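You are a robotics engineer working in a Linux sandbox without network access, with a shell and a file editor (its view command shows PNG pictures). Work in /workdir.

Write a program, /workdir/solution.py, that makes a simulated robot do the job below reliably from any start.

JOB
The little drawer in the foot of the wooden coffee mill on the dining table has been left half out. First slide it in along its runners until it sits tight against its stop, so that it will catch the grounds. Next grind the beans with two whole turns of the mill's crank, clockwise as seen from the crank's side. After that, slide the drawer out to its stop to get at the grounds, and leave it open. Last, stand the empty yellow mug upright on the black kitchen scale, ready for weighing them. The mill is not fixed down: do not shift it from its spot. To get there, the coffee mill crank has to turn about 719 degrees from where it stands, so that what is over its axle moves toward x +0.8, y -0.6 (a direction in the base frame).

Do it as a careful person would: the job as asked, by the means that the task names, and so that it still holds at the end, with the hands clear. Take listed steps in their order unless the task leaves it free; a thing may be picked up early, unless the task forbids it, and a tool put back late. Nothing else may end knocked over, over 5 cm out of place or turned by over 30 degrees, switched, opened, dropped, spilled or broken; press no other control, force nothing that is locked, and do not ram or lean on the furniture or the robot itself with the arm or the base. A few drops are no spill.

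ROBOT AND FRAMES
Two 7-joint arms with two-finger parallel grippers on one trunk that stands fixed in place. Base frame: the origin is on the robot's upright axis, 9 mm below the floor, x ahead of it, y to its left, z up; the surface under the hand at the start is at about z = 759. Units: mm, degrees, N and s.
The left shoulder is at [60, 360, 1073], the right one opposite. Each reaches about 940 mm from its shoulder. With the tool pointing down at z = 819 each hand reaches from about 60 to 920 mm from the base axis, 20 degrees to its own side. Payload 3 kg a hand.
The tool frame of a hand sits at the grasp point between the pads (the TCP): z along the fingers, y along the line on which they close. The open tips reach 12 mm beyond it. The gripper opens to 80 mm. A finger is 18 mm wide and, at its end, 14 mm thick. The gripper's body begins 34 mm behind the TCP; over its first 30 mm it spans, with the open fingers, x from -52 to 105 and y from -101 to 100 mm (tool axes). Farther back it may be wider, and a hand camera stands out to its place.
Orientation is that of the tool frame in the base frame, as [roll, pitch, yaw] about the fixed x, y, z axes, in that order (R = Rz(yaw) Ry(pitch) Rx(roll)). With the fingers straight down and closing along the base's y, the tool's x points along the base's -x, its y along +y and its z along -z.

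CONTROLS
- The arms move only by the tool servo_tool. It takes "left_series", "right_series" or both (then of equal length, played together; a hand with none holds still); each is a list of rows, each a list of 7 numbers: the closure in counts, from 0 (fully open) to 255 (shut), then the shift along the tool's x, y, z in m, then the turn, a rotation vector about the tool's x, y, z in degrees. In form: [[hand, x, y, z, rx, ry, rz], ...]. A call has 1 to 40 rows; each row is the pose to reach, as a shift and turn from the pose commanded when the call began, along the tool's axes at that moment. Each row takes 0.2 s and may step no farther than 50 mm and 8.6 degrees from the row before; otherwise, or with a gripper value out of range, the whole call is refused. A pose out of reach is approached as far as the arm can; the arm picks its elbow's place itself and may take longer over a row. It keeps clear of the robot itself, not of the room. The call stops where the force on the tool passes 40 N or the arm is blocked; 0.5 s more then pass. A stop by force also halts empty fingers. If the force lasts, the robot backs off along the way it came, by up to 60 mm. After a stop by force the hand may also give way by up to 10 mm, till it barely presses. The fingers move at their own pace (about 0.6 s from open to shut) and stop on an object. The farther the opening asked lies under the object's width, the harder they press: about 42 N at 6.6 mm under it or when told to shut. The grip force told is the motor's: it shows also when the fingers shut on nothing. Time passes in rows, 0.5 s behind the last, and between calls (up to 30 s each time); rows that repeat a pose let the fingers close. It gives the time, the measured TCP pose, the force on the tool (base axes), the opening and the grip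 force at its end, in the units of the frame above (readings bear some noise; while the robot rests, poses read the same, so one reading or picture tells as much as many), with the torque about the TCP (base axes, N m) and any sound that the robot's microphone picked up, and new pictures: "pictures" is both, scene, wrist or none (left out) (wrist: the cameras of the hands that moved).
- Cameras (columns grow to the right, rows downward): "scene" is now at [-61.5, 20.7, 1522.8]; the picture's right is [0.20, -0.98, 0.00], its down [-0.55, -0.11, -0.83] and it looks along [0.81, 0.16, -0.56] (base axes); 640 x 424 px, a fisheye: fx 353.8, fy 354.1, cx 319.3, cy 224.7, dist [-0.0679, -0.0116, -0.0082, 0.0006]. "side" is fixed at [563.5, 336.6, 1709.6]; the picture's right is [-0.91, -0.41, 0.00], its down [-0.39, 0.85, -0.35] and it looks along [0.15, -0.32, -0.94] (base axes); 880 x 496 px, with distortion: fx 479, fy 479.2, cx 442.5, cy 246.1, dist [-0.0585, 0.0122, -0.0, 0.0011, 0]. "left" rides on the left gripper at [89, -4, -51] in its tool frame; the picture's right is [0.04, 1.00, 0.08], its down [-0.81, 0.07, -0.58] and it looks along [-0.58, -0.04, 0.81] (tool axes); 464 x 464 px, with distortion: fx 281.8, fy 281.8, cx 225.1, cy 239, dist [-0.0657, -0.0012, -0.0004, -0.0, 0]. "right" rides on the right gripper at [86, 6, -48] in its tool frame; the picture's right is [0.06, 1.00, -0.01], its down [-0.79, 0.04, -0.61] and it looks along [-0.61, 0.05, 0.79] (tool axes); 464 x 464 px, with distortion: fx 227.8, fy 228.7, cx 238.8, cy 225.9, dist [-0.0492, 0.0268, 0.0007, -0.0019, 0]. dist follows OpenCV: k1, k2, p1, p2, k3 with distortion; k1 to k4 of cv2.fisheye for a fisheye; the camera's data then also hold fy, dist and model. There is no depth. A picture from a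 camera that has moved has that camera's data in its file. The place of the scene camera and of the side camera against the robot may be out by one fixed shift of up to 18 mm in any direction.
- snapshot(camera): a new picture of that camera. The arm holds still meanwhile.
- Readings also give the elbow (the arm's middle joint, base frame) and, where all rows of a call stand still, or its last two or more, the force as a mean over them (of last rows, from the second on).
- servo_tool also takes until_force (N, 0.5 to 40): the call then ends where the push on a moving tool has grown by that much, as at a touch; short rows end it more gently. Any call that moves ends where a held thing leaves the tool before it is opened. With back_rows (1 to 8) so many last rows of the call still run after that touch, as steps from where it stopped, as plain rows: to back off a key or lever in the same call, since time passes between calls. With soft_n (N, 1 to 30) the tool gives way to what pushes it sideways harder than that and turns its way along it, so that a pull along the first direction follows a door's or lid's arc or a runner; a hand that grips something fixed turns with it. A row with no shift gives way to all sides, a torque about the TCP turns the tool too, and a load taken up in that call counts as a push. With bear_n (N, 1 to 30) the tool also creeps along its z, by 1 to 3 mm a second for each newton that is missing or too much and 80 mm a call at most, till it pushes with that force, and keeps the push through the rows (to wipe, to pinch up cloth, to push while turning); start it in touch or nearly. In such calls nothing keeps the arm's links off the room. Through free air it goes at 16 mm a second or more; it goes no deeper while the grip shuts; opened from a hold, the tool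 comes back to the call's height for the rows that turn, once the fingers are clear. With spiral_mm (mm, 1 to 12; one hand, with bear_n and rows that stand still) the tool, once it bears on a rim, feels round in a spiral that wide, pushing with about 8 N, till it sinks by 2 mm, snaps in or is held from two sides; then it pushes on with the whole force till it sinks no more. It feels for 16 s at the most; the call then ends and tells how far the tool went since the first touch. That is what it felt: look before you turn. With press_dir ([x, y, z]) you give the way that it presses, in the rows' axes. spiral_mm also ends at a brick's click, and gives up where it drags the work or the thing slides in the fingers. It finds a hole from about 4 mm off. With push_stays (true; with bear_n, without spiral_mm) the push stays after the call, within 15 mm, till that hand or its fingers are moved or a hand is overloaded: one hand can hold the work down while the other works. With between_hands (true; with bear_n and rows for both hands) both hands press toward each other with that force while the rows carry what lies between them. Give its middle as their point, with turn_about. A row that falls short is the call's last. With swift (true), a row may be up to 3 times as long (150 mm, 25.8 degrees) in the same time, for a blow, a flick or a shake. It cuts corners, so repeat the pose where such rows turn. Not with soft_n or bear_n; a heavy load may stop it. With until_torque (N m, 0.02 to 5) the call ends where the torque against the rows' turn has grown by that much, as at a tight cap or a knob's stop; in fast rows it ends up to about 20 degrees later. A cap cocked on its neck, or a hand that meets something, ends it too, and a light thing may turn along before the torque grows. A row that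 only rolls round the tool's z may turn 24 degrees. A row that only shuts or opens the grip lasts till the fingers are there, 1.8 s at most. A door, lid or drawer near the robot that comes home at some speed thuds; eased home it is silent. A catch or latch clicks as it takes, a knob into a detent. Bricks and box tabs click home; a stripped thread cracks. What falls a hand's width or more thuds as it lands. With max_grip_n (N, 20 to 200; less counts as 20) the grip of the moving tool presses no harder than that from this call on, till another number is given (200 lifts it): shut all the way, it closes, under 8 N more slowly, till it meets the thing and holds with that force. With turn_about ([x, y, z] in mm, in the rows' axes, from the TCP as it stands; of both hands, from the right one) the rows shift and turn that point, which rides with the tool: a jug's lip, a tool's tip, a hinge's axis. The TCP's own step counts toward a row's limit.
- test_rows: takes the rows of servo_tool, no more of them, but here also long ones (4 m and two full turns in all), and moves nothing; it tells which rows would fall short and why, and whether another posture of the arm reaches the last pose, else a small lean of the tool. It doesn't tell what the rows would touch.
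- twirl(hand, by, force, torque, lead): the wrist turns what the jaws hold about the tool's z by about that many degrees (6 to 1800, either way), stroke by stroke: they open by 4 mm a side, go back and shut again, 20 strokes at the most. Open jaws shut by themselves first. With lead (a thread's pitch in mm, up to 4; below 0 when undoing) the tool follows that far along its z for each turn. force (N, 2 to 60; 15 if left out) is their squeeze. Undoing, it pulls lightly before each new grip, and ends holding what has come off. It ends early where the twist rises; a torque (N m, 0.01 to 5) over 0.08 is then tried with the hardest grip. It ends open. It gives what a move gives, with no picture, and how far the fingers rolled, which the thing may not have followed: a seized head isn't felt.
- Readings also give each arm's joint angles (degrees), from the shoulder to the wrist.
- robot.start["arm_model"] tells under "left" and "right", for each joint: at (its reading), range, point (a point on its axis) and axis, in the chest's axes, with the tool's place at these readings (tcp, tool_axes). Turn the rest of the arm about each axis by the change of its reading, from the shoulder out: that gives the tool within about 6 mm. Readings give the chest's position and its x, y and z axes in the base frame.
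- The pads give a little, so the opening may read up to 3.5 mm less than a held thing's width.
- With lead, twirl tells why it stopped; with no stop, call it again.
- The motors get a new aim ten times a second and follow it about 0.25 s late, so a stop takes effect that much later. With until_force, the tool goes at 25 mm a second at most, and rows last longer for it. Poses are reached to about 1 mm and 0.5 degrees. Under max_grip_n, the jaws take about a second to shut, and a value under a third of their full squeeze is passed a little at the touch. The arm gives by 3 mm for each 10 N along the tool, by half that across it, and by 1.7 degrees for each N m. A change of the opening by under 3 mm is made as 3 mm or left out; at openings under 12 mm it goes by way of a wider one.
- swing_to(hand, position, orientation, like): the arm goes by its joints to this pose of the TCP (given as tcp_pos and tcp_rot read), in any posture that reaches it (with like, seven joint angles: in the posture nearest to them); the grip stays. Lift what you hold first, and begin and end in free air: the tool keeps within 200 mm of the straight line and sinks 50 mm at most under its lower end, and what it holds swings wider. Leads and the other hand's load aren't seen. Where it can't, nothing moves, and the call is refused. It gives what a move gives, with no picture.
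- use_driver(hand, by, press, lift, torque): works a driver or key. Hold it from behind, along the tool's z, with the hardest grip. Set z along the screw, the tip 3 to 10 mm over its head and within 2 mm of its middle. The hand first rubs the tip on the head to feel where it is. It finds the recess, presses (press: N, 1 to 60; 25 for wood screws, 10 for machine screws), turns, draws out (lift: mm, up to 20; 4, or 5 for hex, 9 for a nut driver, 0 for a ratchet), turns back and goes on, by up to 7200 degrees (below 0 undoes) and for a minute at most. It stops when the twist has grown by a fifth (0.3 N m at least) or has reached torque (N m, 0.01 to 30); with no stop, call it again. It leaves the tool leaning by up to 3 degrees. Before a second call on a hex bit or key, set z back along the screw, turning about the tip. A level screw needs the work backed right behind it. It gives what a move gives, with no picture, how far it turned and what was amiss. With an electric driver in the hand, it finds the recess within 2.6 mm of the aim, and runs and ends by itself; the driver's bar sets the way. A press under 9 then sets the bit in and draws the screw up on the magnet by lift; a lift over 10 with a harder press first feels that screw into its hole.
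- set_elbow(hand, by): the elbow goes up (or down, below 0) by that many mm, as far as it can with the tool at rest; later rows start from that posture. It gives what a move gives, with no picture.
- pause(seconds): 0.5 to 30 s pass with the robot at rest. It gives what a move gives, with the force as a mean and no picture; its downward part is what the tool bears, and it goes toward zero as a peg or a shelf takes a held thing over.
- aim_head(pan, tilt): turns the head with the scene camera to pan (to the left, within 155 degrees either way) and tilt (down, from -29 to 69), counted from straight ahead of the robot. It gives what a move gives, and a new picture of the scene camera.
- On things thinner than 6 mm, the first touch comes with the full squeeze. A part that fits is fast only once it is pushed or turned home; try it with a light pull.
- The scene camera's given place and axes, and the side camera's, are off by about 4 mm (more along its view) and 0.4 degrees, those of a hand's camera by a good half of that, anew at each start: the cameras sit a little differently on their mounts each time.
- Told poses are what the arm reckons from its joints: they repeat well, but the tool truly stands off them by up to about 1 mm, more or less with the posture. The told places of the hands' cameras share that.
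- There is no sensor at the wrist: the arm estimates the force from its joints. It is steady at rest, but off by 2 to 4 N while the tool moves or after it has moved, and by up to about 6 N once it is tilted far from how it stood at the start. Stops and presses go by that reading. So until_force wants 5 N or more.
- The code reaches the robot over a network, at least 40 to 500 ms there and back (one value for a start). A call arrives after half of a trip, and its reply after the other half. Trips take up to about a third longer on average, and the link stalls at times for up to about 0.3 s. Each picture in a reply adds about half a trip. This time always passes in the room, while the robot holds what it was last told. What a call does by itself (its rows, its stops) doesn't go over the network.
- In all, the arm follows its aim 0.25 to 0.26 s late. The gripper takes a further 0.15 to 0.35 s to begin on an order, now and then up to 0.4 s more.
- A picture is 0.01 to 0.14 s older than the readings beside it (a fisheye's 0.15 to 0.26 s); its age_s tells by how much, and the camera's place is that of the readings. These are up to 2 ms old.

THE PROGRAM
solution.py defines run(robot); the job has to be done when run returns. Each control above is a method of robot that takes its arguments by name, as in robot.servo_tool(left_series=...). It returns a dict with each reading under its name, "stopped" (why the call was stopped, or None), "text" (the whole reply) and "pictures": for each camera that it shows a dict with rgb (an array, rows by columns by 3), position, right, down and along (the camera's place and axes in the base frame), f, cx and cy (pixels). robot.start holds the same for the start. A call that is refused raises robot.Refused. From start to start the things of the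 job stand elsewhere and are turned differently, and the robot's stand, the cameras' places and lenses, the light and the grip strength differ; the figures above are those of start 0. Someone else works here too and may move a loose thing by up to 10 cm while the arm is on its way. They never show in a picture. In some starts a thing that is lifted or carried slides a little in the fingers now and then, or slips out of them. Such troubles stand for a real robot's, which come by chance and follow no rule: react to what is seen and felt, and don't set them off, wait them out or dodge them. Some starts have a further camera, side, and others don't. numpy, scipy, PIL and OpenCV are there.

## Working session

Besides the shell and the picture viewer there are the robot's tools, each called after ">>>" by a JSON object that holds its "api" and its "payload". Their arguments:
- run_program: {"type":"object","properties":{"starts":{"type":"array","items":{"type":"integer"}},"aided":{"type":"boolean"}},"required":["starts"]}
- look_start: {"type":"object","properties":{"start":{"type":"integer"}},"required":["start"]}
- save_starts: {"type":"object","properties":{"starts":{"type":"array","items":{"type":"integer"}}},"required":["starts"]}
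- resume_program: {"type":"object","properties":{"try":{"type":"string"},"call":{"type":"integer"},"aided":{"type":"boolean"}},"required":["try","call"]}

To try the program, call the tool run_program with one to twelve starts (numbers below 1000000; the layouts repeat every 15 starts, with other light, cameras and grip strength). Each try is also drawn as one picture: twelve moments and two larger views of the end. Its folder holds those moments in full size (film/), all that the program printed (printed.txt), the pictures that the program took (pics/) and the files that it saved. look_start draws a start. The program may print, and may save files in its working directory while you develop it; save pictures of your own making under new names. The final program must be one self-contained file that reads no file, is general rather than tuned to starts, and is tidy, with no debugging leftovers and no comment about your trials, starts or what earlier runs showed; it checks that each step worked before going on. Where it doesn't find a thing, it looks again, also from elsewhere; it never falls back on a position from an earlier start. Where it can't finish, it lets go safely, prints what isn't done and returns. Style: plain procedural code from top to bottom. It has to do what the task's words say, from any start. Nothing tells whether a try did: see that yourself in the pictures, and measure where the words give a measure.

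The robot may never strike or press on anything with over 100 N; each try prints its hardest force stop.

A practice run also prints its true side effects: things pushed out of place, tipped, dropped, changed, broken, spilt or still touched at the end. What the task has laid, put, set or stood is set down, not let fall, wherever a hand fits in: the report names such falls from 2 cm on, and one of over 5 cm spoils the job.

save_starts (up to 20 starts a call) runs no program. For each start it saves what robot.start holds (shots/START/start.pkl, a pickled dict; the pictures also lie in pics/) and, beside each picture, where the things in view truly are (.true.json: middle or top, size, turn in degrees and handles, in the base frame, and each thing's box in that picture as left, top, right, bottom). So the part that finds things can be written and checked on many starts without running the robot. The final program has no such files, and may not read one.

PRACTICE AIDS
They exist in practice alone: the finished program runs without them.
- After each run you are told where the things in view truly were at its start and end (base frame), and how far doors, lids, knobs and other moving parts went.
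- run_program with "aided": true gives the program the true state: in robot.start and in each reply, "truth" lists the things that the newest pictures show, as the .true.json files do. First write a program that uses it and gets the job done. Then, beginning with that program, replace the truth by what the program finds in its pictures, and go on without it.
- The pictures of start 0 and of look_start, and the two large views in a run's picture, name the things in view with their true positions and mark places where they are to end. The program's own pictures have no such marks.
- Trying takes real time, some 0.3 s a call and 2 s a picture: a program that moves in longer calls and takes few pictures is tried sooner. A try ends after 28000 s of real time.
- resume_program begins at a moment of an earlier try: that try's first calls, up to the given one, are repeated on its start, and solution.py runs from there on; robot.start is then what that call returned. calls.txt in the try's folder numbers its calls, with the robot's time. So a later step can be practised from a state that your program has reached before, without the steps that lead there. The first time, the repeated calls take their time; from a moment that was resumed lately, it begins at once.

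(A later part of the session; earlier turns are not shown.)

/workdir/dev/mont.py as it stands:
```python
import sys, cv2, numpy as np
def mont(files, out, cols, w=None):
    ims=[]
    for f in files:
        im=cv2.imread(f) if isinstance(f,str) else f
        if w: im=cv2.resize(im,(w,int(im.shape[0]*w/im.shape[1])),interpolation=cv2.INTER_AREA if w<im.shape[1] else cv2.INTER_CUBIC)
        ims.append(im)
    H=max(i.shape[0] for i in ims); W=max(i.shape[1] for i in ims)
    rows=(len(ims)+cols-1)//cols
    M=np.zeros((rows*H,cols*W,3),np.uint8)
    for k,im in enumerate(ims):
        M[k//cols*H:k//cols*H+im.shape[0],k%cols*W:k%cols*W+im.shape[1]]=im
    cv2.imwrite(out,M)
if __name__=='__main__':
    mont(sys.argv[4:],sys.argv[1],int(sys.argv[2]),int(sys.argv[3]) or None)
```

View /workdir/dev/m1.png

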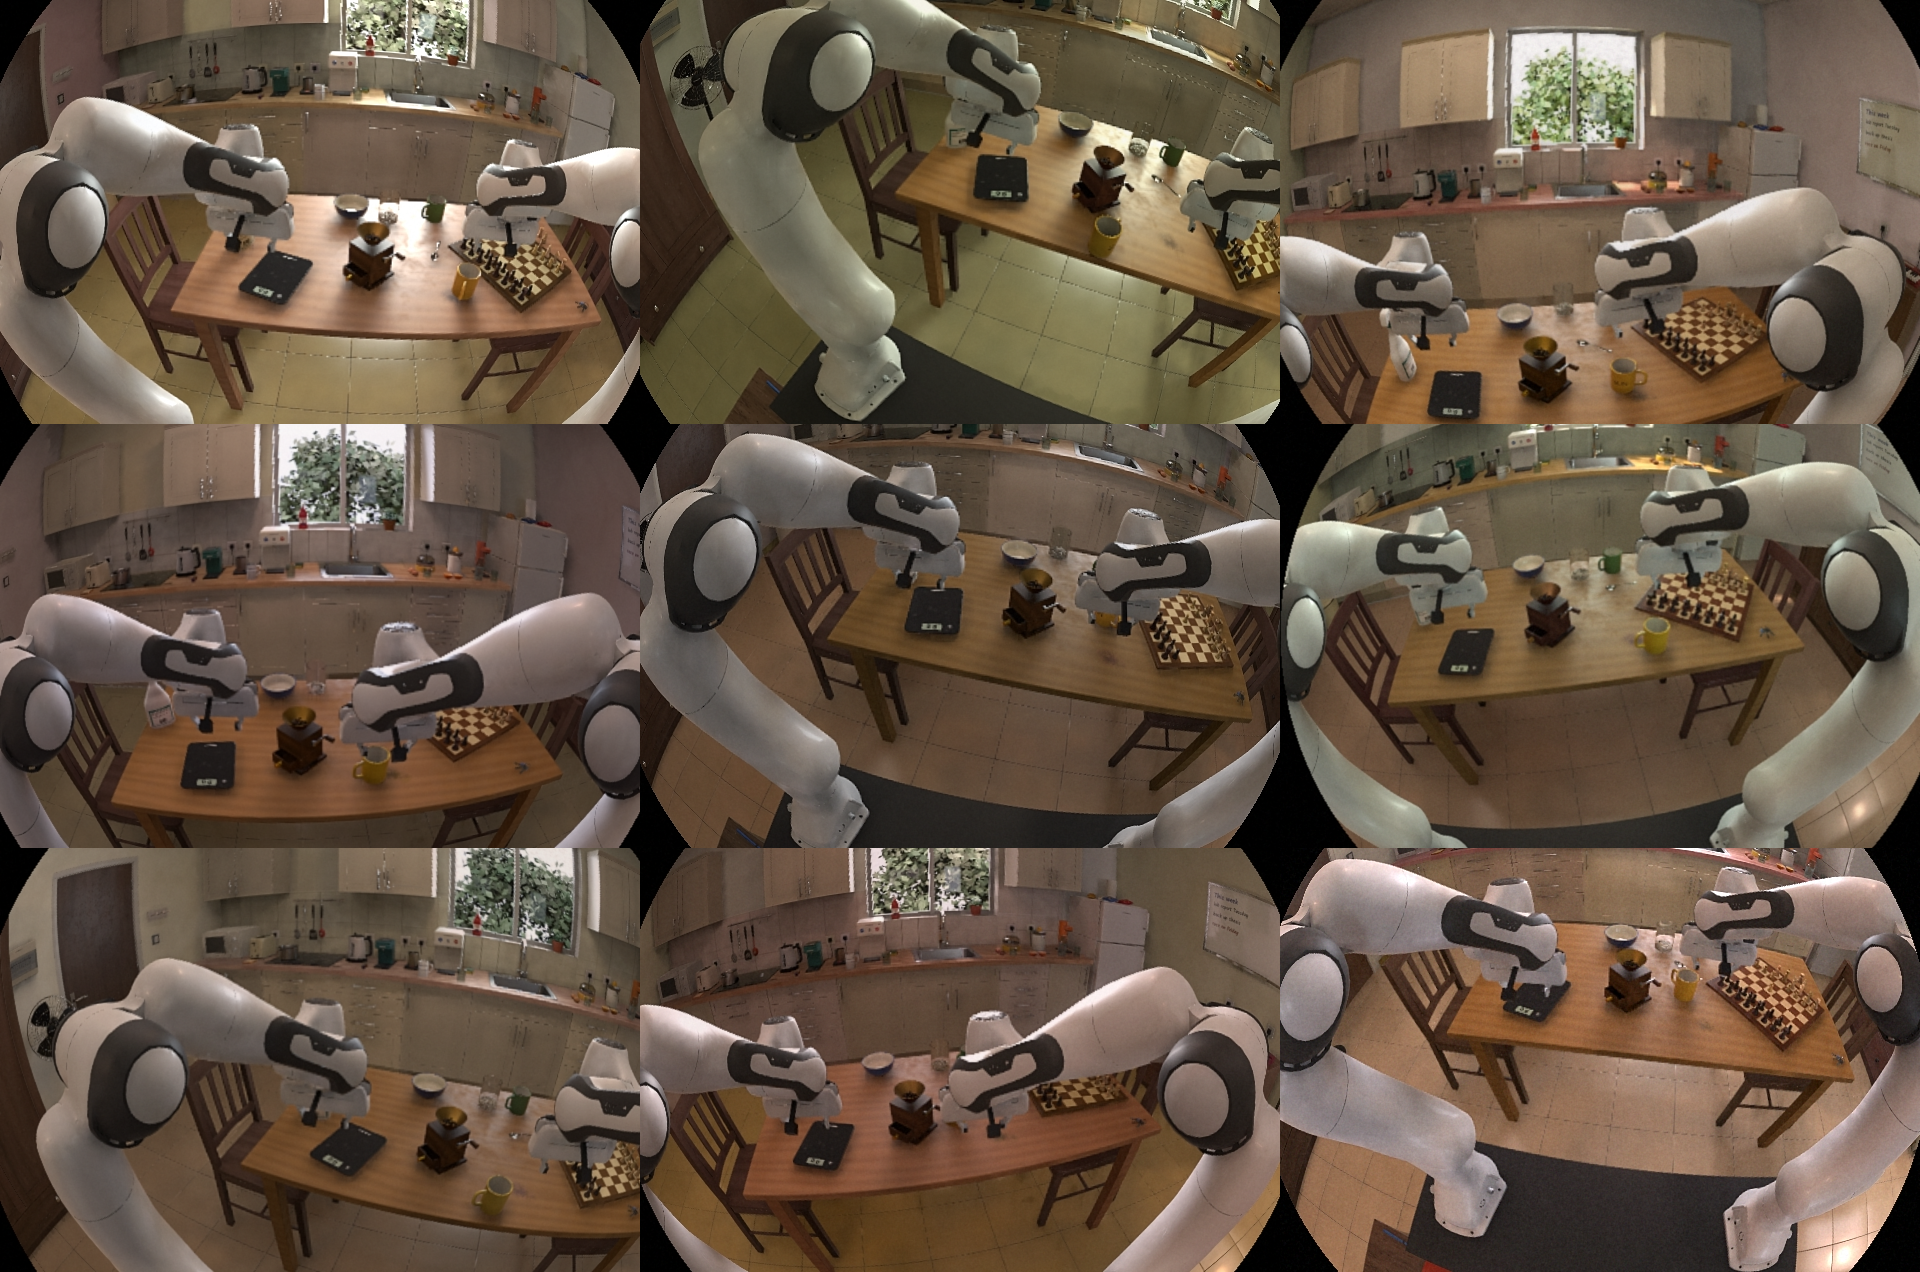

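View /workdir/dev/m2.png

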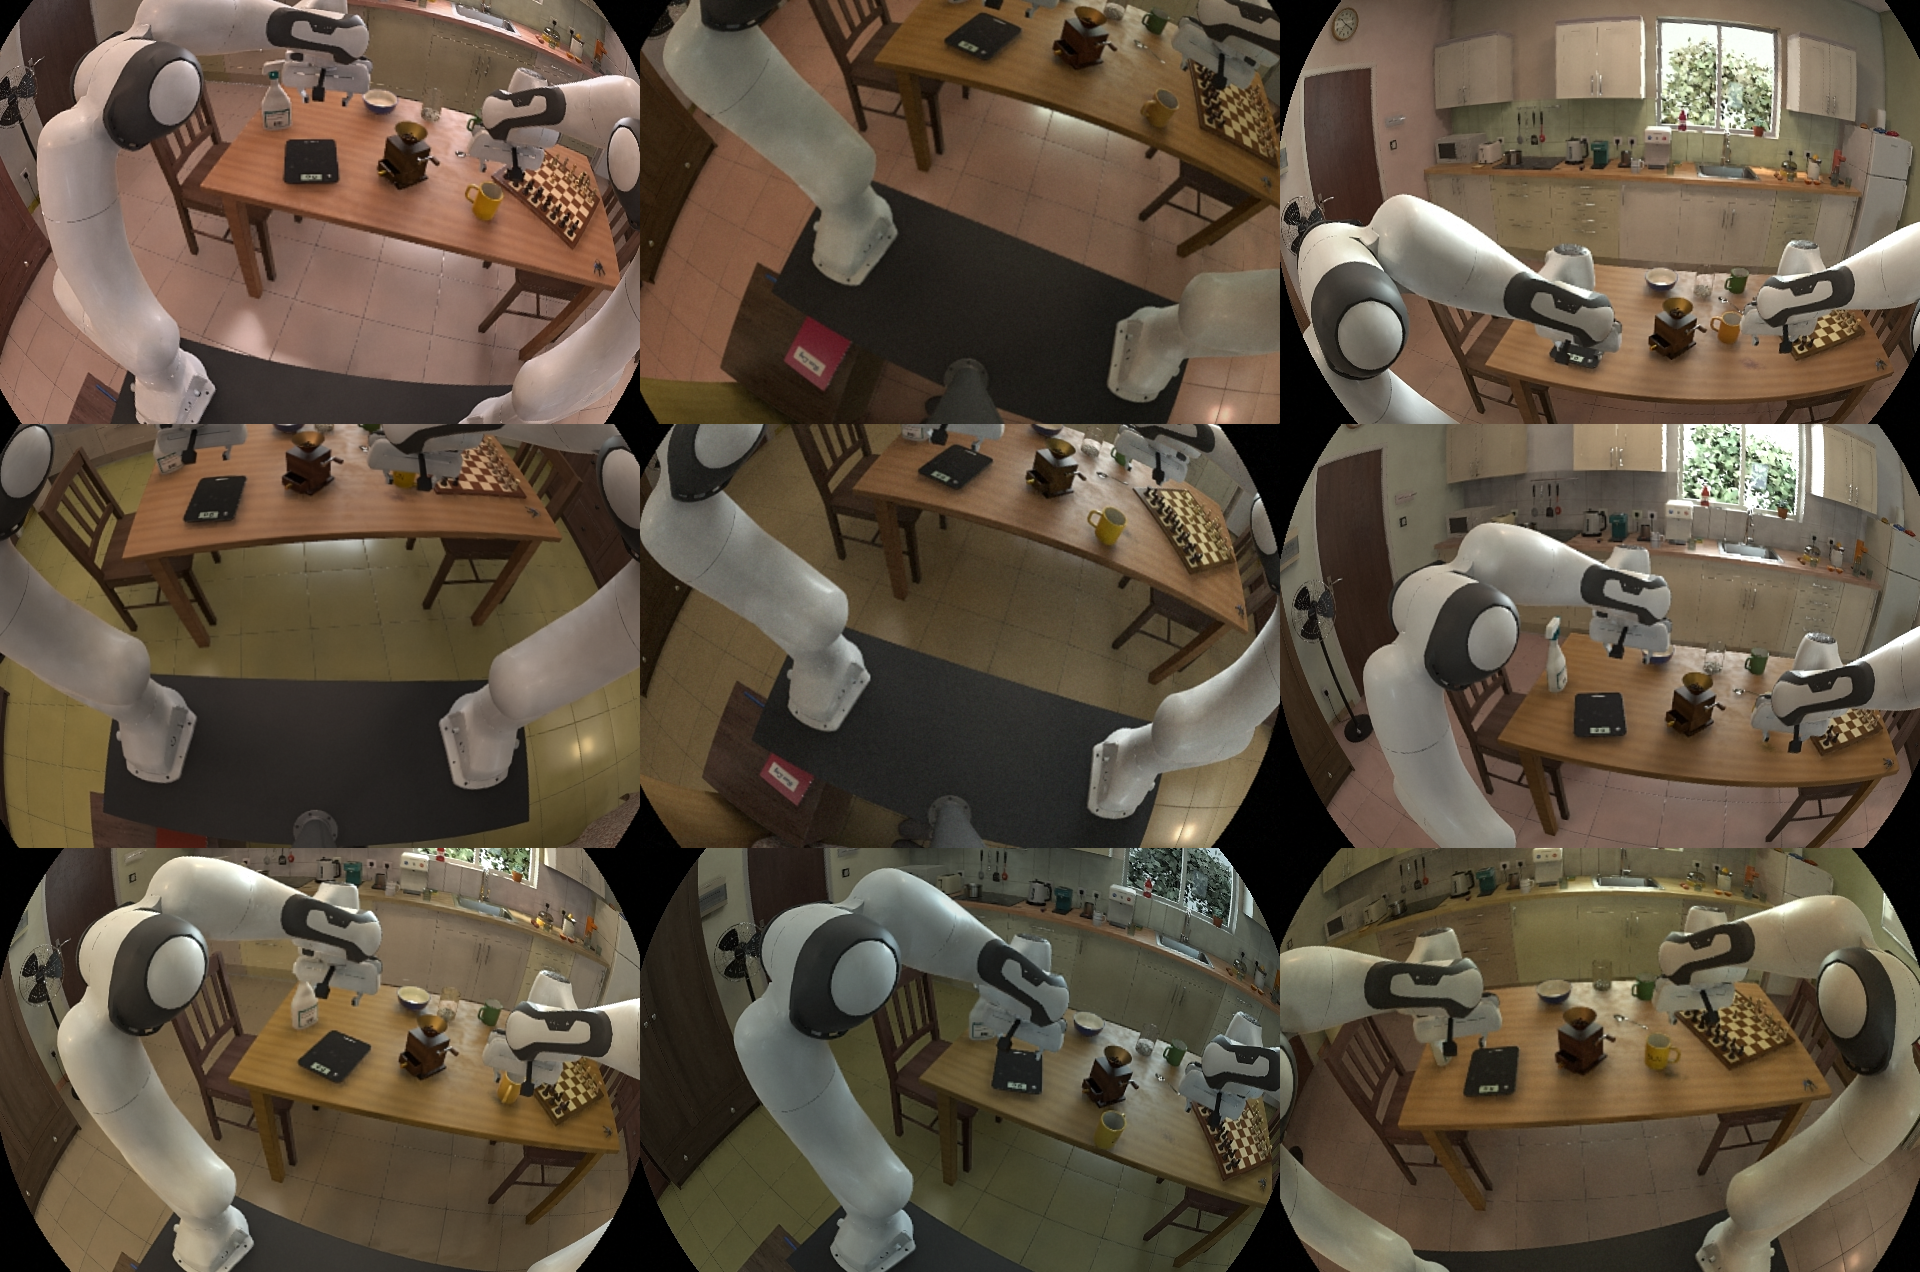

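```bash
cd /workdir; cat > dev/crop.py <<'E'
import sys, json, cv2, numpy as np
sys.path.insert(0,'dev')
from mont import mont
ims=[]
for i in range(15):
    T=json.load(open(f'shots/{i}/pics/000_side.true.json'))['things']
    b=[t['box'] for t in T if t['name'].startswith('coffee') and 'box' in t]
    if not b: continue
    b=np.array(b); cx=(b[:,0].min()+b[:,2].max())//2; cy=(b[:,1].min()+b[:,3].max())//2
    im=cv2.imread(f'shots/{i}/pics/000_side.png')
    im=cv2.copyMakeBorder(im,100,100,100,100,0)
    c=im[cy+100-75:cy+100+75,cx+100-75:cx+100+75]
    c=(255*(c/255.)**0.6).astype(np.uint8)
    ims.append(cv2.resize(c,(390,390),interpolation=cv2.INTER_CUBIC))
mont(ims,'dev/m1.png',5)
E
python3 dev/crop.py; python3 dev/mont.py dev/m2.png 3 640 shots/{0,1,2,3,4,5,6,7,8,9,10,11,12,13,14}/pics/000_side.png
```

```text
(no output)
```

View /workdir/dev/m1.png

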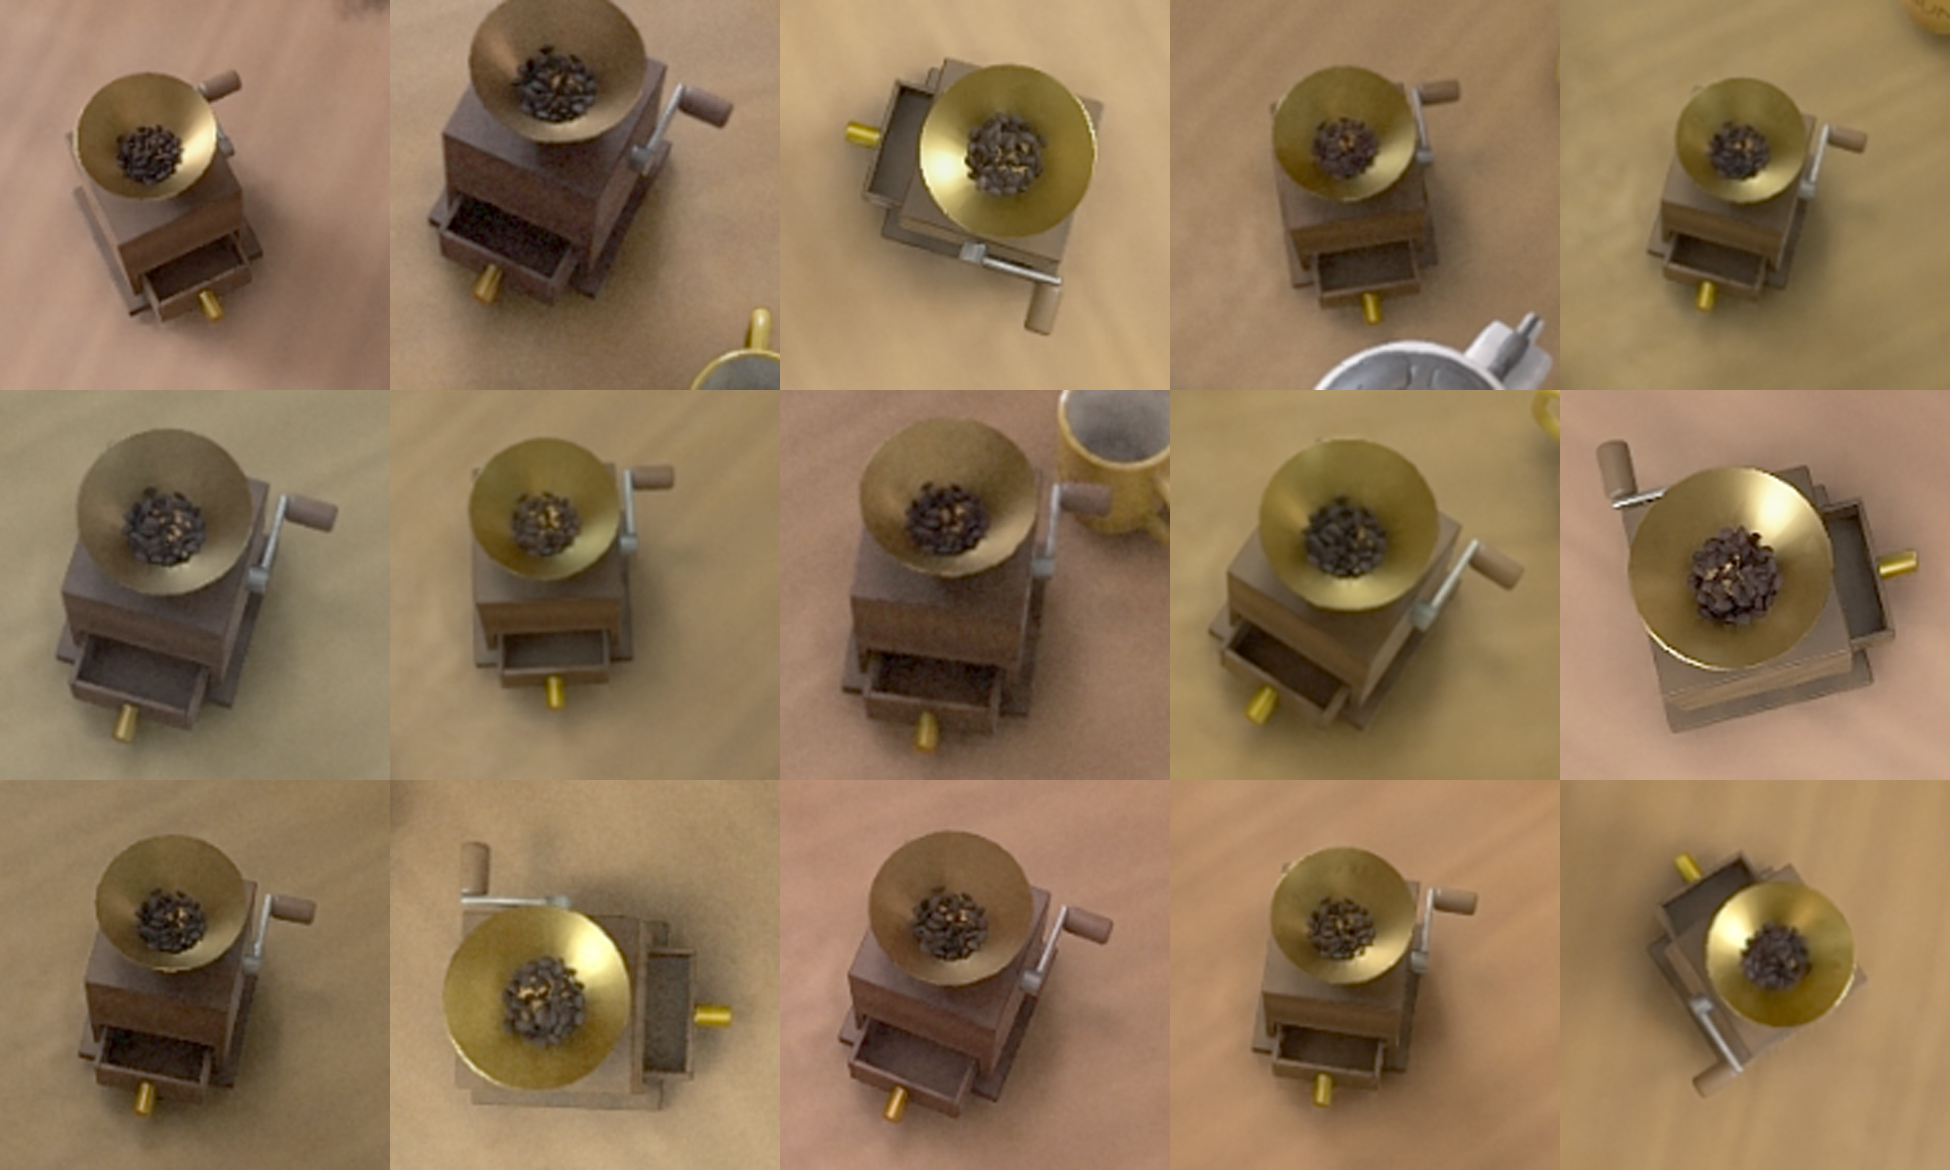

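View /workdir/dev/m2.png

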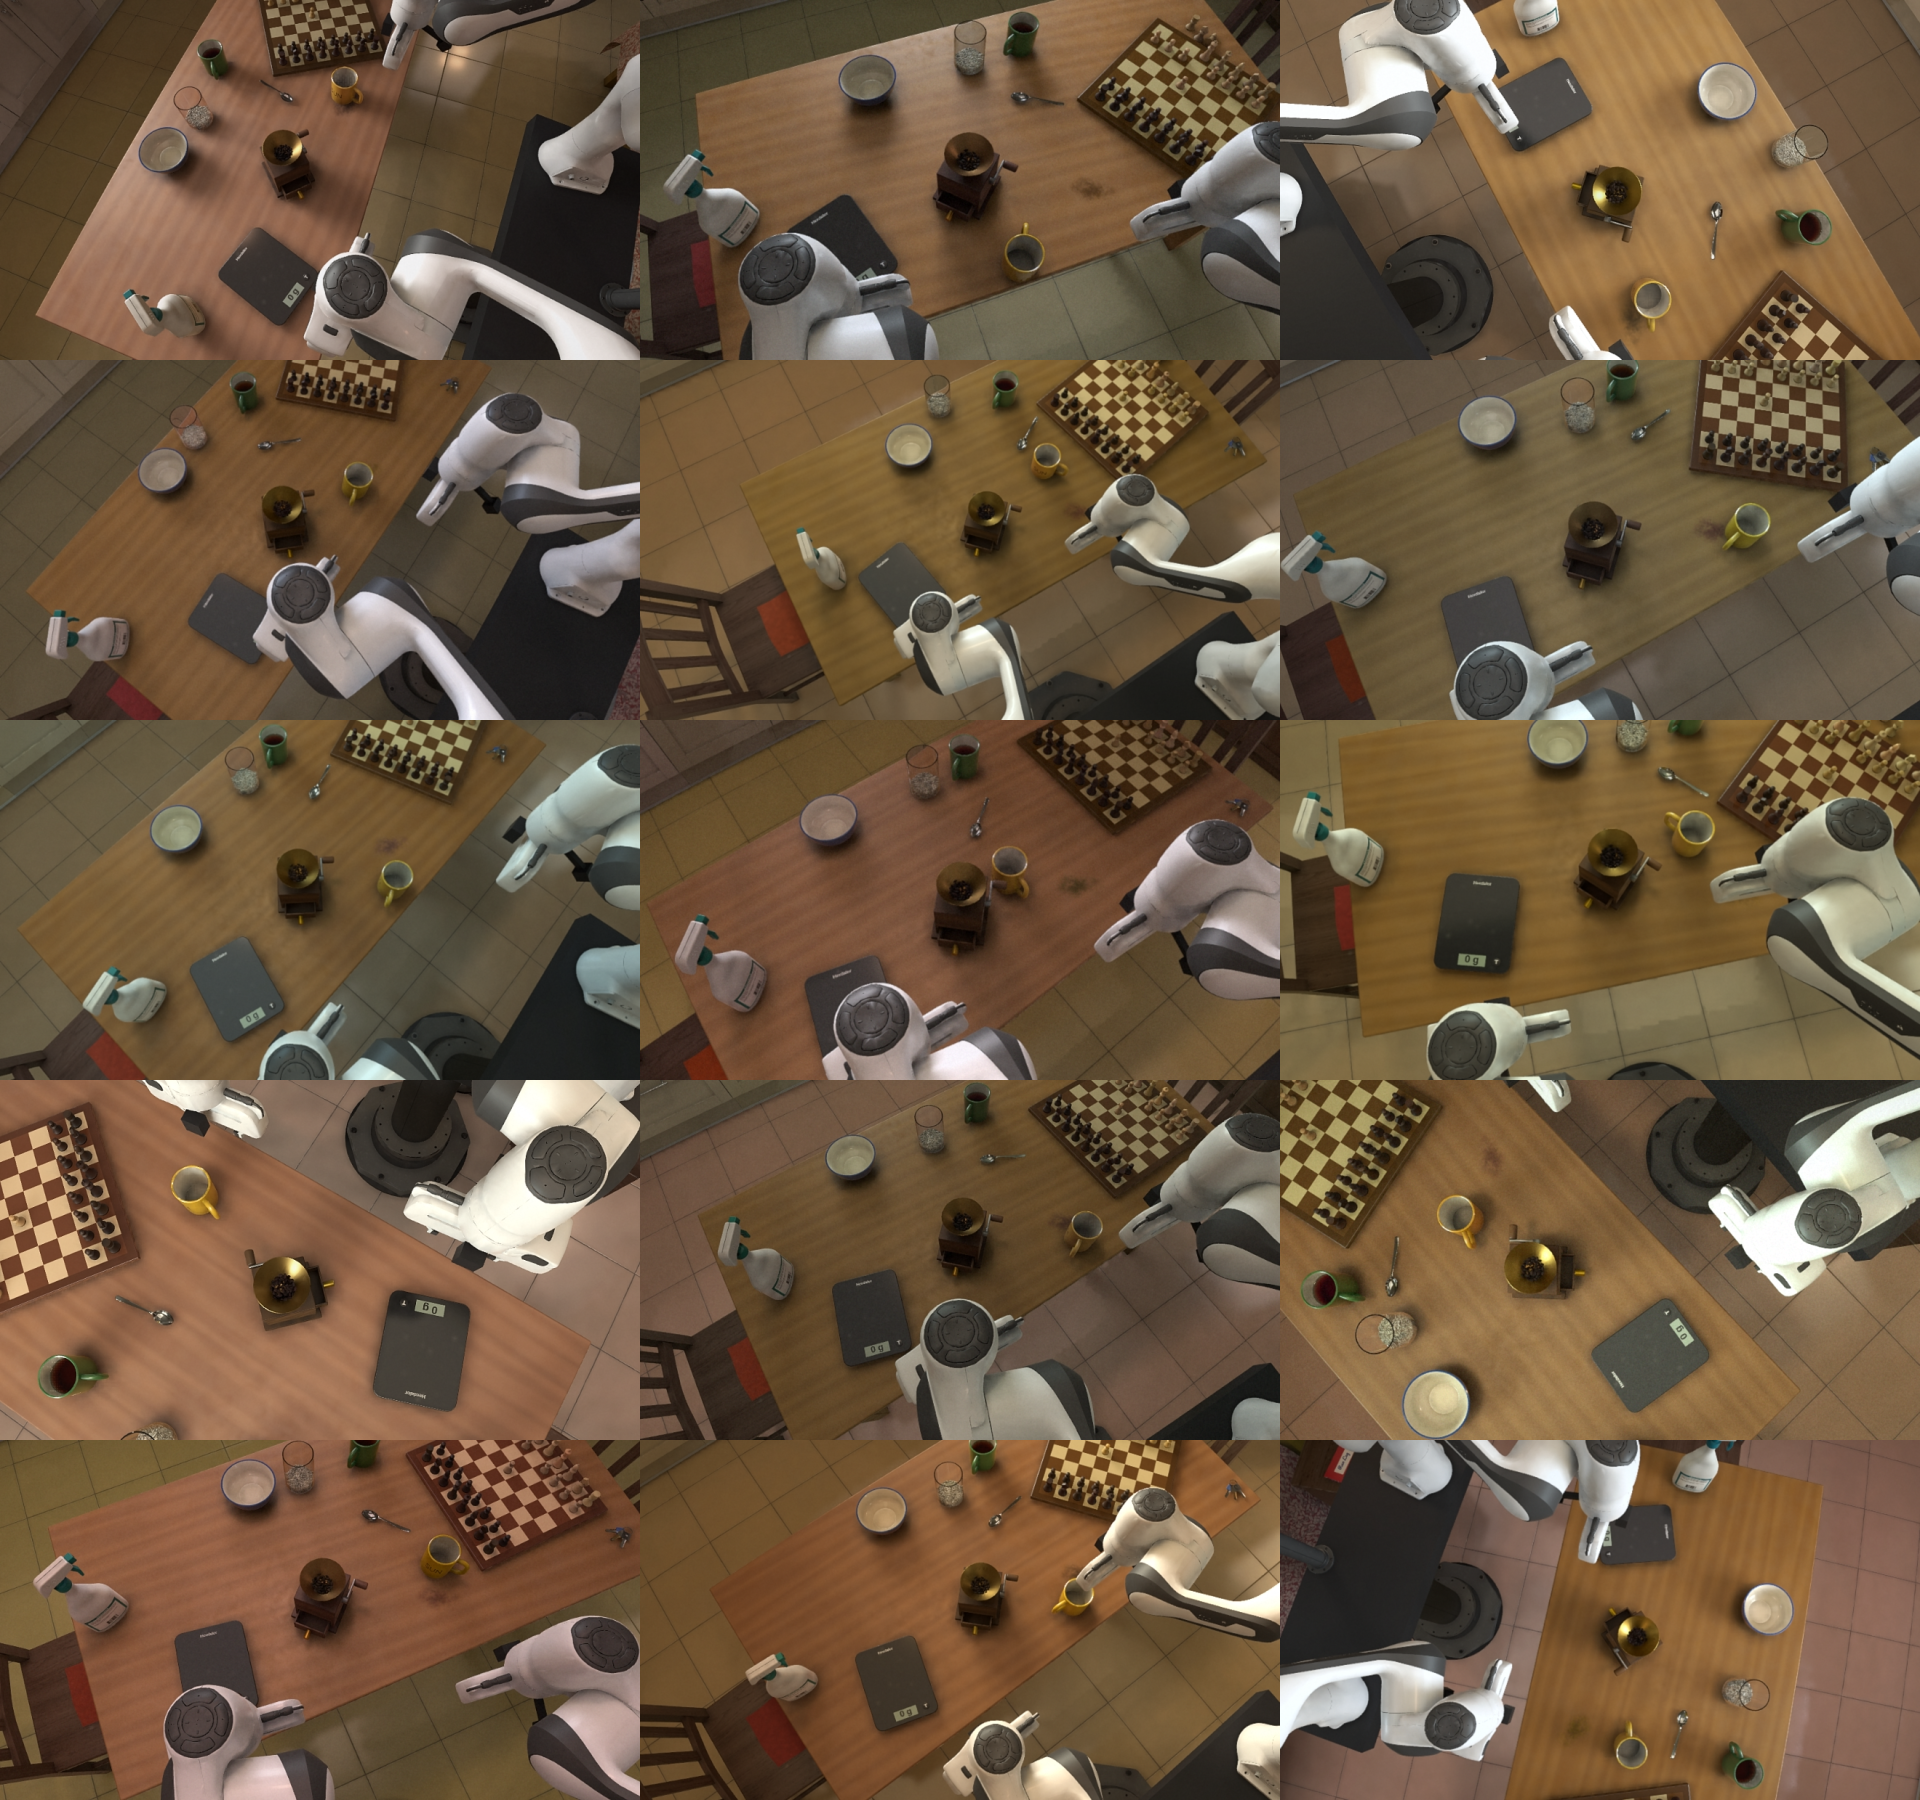

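```bash
cd /workdir; cat > dev/lib0.py <<'E'
import numpy as np, cv2, pickle, time
from scipy.spatial.transform import Rotation as Rot
UP=np.array([0,0,1.0])
S={}
def unit(v):
    v=np.asarray(v,float); return v/np.linalg.norm(v)
def note(r):
    S.update({k:v for k,v in r.items() if k!='pictures'}); return r
def pose(h):
    return np.array(S[h+'_tcp_pos'],float), Rot.from_euler('xyz',S[h+'_tcp_rot'],degrees=True).as_matrix()
def frame(z,xhint):
    z=unit(z); x=unit(np.asarray(xhint,float)-np.dot(xhint,z)*z); return np.column_stack([x,np.cross(z,x),z])
def tool(az,tilt,roll=0):
    a,t=np.radians([az,tilt]); d=np.array([np.cos(a),np.sin(a),0])
    z=d*np.sin(t)-UP*np.cos(t); x=-d*np.cos(t)-UP*np.sin(t)
    return frame(z,x)@Rot.from_euler('z',roll,degrees=True).as_matrix()
def counts(w): return float(np.clip(255*(1-w/80.),0,255))
G={'left':0,'right':0}
def rows_for(h,poses,start=None):
    p0,R0=start or pose(h)
    return [[G[h],*(R0.T@(p-p0)/1000),*Rot.from_matrix(R0.T@R).as_rotvec(degrees=True)] for p,R in poses]
def line(a,b,step=35,turn=7.5):
    (p0,R0),(p1,R1)=a,b
    rv=Rot.from_matrix(R0.T@R1).as_rotvec()
    n=int(max(1,np.ceil(np.linalg.norm(p1-p0)/step),np.ceil(np.degrees(np.linalg.norm(rv))/turn)))
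    return [(p0+(p1-p0)*k/n,R0@Rot.from_rotvec(rv*k/n).as_matrix()) for k in range(1,n+1)]
def move(robot,h,p,R=None,step=35,**kw):
    a=pose(h); R=a[1] if R is None else R
    P=line(a,(np.array(p,float),R),step)
    while P:
        r=note(robot.servo_tool(**{h+'_series':[[float(x) for x in row] for row in rows_for(h,P[:40])]},**kw)); P=P[40:]
        if r['stopped']: print('stopped',r['stopped']); break
    e=np.linalg.norm(pose(h)[0]-p)
    if e>3: print('move off by',round(e,1),h,np.round(p))
    return r
def grip(robot,h,w,n=1,**kw):
    G[h]=counts(w)
    return note(robot.servo_tool(**{h+'_series':[[G[h],0,0,0,0,0,0]]*n},**kw))
def truth(robot):
    T={}
    t=robot.start['truth']
    if isinstance(t,dict):
        t=[x for v in t.values() for x in (v['things'] if isinstance(v,dict) else v)] if 'things' not in t else t['things']
    for x in t: T[x['name']]=x
    return T
def cam_in_tool(robot,h):
    c=robot.start['pictures'][h]; p=np.array(robot.start[h+'_tcp_pos']); R=Rot.from_euler('xyz',robot.start[h+'_tcp_rot'],degrees=True).as_matrix()
    return R.T@(c['position']-p), R.T@c['along']
E
cat > dev/x1.py <<'E'
def run(robot):
    note(robot.start)
    print(type(robot.start['truth']), str(robot.start['truth'])[:300])
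    T=truth(robot)
    cr=T['coffee mill crank']; v=unit(cr['axis']); u=np.cross(UP,v)
    C=np.array(cr['pivot'])+50*v; C[2]-=95
    print('C',C,u,v)
    av=np.degrees(np.arctan2(v[1],v[0]))
    shots=[]
    for h,views in (('right',[(av,0,260),(av,15,230),(av,30,250),(av-30,15,240),(av+30,15,240),(av,-20,260)]),('left',[(av-90,0,270),(av-90,15,250),(av-90,30,260),(av-60,15,250),(av-120,15,250),(av-90,-20,270)])):
        home=pose(h)
        cp,ca=cam_in_tool(robot,h)
        for az,tilt,dist in views:
            R=tool(az,tilt)
            ray=R@unit(ca+np.array([0.12,0,0.08]))
            p=C+80*UP-dist*ray-R@cp
            r=move(robot,h,p,R)
            r=robot.snapshot(camera=h)
            shots.append((h,r['pictures'][h],pose(h)))
            print(h,az,tilt,np.round(p),S[h+'_joint angles'])
        move(robot,h,home[0],home[1])
    print(r['text'])
    pickle.dump(shots,open('shots.pkl','wb'))
E
cat dev/lib0.py dev/x1.py > solution.py
```

```text
(no output)
```

>>> {"api": "run_program", "payload": {"starts": [0], "aided": true}}

```text
start 0: the program ran to its end; ended at 34 s after 26 calls; force stops 0; side effects: mill drawer was not taken as far as it goes; picture: runs/002_start0/film.png
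truly, at the start (base frame, mm): coffee mill drawer middle [780.0, 61.0, 787.0], slid to 30.0 (shut 0.0, open 65.0); coffee mill crank middle [793.0, -39.0, 853.0], turned to 1.4 degrees (shut 0.0, open 360.0); mug middle [750.0, -273.0, 805.0], turned 160.0 degrees; kitchen scale pan top [745.0, 319.0, 777.0], turned -102.0 degrees; kitchen scale tare button middle [632.0, 286.0, 778.0], slid to -0.0 (shut 0.0, open 2.0); kitchen scale middle [728.0, 322.0, 768.0], turned -102.0 degrees; chess knight middle [780.0, -467.0, 798.0], turned -144.0 degrees; chess bishop middle [816.0, -441.0, 801.0], turned -144.0 degrees; chess rook middle [744.0, -494.0, 795.0], turned -144.0 degrees; chess queen middle [852.0, -414.0, 805.0], turned -144.0 degrees; chess king middle [888.0, -387.0, 808.0], turned -144.0 degrees; chess pawn middle [806.0, -503.0, 792.0], turned 126.0 degrees; chess pawn middle [770.0, -530.0, 792.0], turned 126.0 degrees; chess pawn middle [843.0, -477.0, 792.0], turned 126.0 degrees; chess bishop middle [925.0, -361.0, 801.0], turned -144.0 degrees; chess pawn middle [879.0, -450.0, 792.0], turned 126.0 degrees
truly, at the end (base frame, mm): coffee mill drawer middle [780.0, 61.0, 787.0], slid to 30.0 (shut 0.0, open 65.0); coffee mill crank middle [793.0, -39.0, 853.0], turned to 1.4 degrees (shut 0.0, open 360.0); mug middle [750.0, -273.0, 805.0], turned 160.0 degrees; kitchen scale pan top [745.0, 319.0, 777.0], turned -102.0 degrees; kitchen scale tare button middle [632.0, 286.0, 778.0], slid to -0.0 (shut 0.0, open 2.0); kitchen scale middle [728.0, 322.0, 768.0], turned -102.0 degrees; chess knight middle [780.0, -467.0, 798.0], turned -144.0 degrees; chess bishop middle [816.0, -441.0, 801.0], turned -144.0 degrees; chess rook middle [744.0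, -494.0, 795.0], turned -144.0 degrees; chess queen middle [852.0, -414.0, 805.0], turned -144.0 degrees; chess king middle [888.0, -387.0, 808.0], turned -144.0 degrees; chess pawn middle [806.0, -503.0, 792.0], turned 126.0 degrees; chess pawn middle [770.0, -530.0, 792.0], turned 126.0 degrees; chess pawn middle [843.0, -477.0, 792.0], turned 126.0 degrees; chess bishop middle [925.0, -361.0, 801.0], turned -144.0 degrees; chess pawn middle [879.0, -450.0, 792.0], turned 126.0 degrees
truly, parts that move: coffee mill drawer slides from 0 (shut) to 65 (open) mm: 30 at the start, 30 to 30 on the way, 30 at the end; coffee mill crank turns from 0 (shut) to 360 (open) degrees: 1.4 at the start, 1.4 to 1.4 on the way, 1.4 at the end; kitchen scale tare button slides from 0 (shut) to 2 (open) mm: -0 at the start, -0 to -0 on the way, -0 at the end; spray bottle trigger turns from 0 (shut) to 20 (open) degrees: -0 at the start, -0 to -0 on the way, -0 at the end
<class 'list'> [{'name': 'coffee mill drawer', 'centre': [780.0, 61.0, 787.0], 'handles': [[736.0, 96.0, 793.0]], 'moves': 'slides', 'axis': [-0.77, 0.63, 0.0], 'now': 30.0, 'shut_open': [0.0, 65.0]}, {'name': 'coffee mill crank', 'centre': [793.0, -39.0, 853.0], 'handles': [[799.0, -56.0, 853.0]], 'moves': 'turns
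C [809.66188951  35.69786496 759.        ] [-0.7739573   0.63323779  0.        ] [0.63323779 0.7739573  0.        ]
move off by 29.6 right [ 797.   -9. 1017.]
right 50.71059313749964 0 [ 797.   -9. 1017.] [21.9, 64.8, 10.0, 24.0, -9.1, 91.4, -20.0]
right 50.71059313749964 15 [781. -26. 979.] [15.8, 44.1, 11.4, 71.1, -1.0, 52.2, -27.4]
right 50.71059313749964 30 [749. -66. 967.] [4.4, 33.0, 20.3, 99.1, 9.8, 23.8, -39.7]
right 20.710593137499643 15 [747.  -6. 986.] [27.5, 37.3, 0.0, 81.3, -2.3, 46.2, 8.3]
right 80.71059313749964 15 [815. -39. 986.] [13.4, 60.2, 16.3, 41.2, -1.1, 72.3, -59.9]
move off by 84.7 right [ 837.   40. 1021.]
right 50.71059313749964 -20 [ 837.   40. 1021.] [17.7, 69.6, 13.6, 22.3, -1.9, 82.1, -56.6]
left -39.28940686250036 0 [ 792.   71. 1027.] [17.5, 57.5, 10.8, 36.1, -8.9, 86.8, -15.4]
left -39.28940686250036 15 [765.  92. 996.] [8.4, 34.3, 14.6, 86.0, -4.5, 46.4, -17.2]
left -39.28940686250036 30 [729. 122. 978.] [-2.2, 25.7, 22.7, 110.3, 6.1, 17.7, -28.5]
left -9.289406862500357 15 [743.  62. 996.] [22.3, 31.9, 2.4, 88.4, -7.6, 45.8, 20.1]
left -69.28940686250036 15 [799. 106. 996.] [3.3, 44.2, 20.0, 69.3, -2.1, 59.0, -52.2]
move off by 66.9 left [ 843.   29. 1028.]
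left -39.28940686250036 -20 [ 843.   29. 1028.] [14.9, 63.3, 13.4, 29.7, -7.5, 85.5, -39.2]
taken
```

```bash
cd /workdir; ls runs/002_start0 runs/002_start0/pics; head -30 runs/002_start0/calls.txt | cut -c1-200; python3 - <<'E'
import pickle,sys,cv2,numpy as np
sys.path.insert(0,'dev')
from mont import mont
import glob
f=glob.glob('runs/002_start0/**/shots.pkl',recursive=True); print(f)
sh=pickle.load(open(f[0],'rb'))
mont([(255*(s[1]['rgb'][...,::-1]/255.)**0.7).astype(np.uint8) for s in sh],'dev/m1.png',4)
E
```

```text
runs/002_start0:
calls.txt
film
film.png
pics
printed.txt
shots.pkl
solution.py

runs/002_start0/pics:
000_left.json
000_left.png
000_right.json
000_right.png
000_scene.json
000_scene.png
000_side.json
000_side.png
002_right.json
002_right.png
004_right.json
004_right.png
007_right.json
007_right.png
009_right.json
009_right.png
011_right.json
011_right.png
014_right.json
014_right.png
018_left.json
018_left.png
020_left.json
020_left.png
022_left.json
022_left.png
024_left.json
024_left.png
027_left.json
027_left.png
029_left.json
029_left.png
1 2.9 s servo_tool
2 3.0 s snapshot
3 4.6 s servo_tool
4 4.7 s snapshot
5 6.8 s servo_tool
6 7.0 s snapshot
7 8.7 s servo_tool
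8 8.8 s snapshot
9 11.5 s servo_tool
10 11.7 s snapshot
11 12.9 s servo_tool
12 13.1 s snapshot
13 16.4 s servo_tool
14 19.6 s servo_tool
15 19.7 s snapshot
16 21.1 s servo_tool
17 21.2 s snapshot
18 22.6 s servo_tool
19 22.7 s snapshot
20 24.4 s servo_tool
21 24.6 s snapshot
22 27.1 s servo_tool
23 27.2 s snapshot
24 29.4 s servo_tool
25 29.5 s snapshot
26 33.5 s servo_tool
['runs/002_start0/shots.pkl']
```

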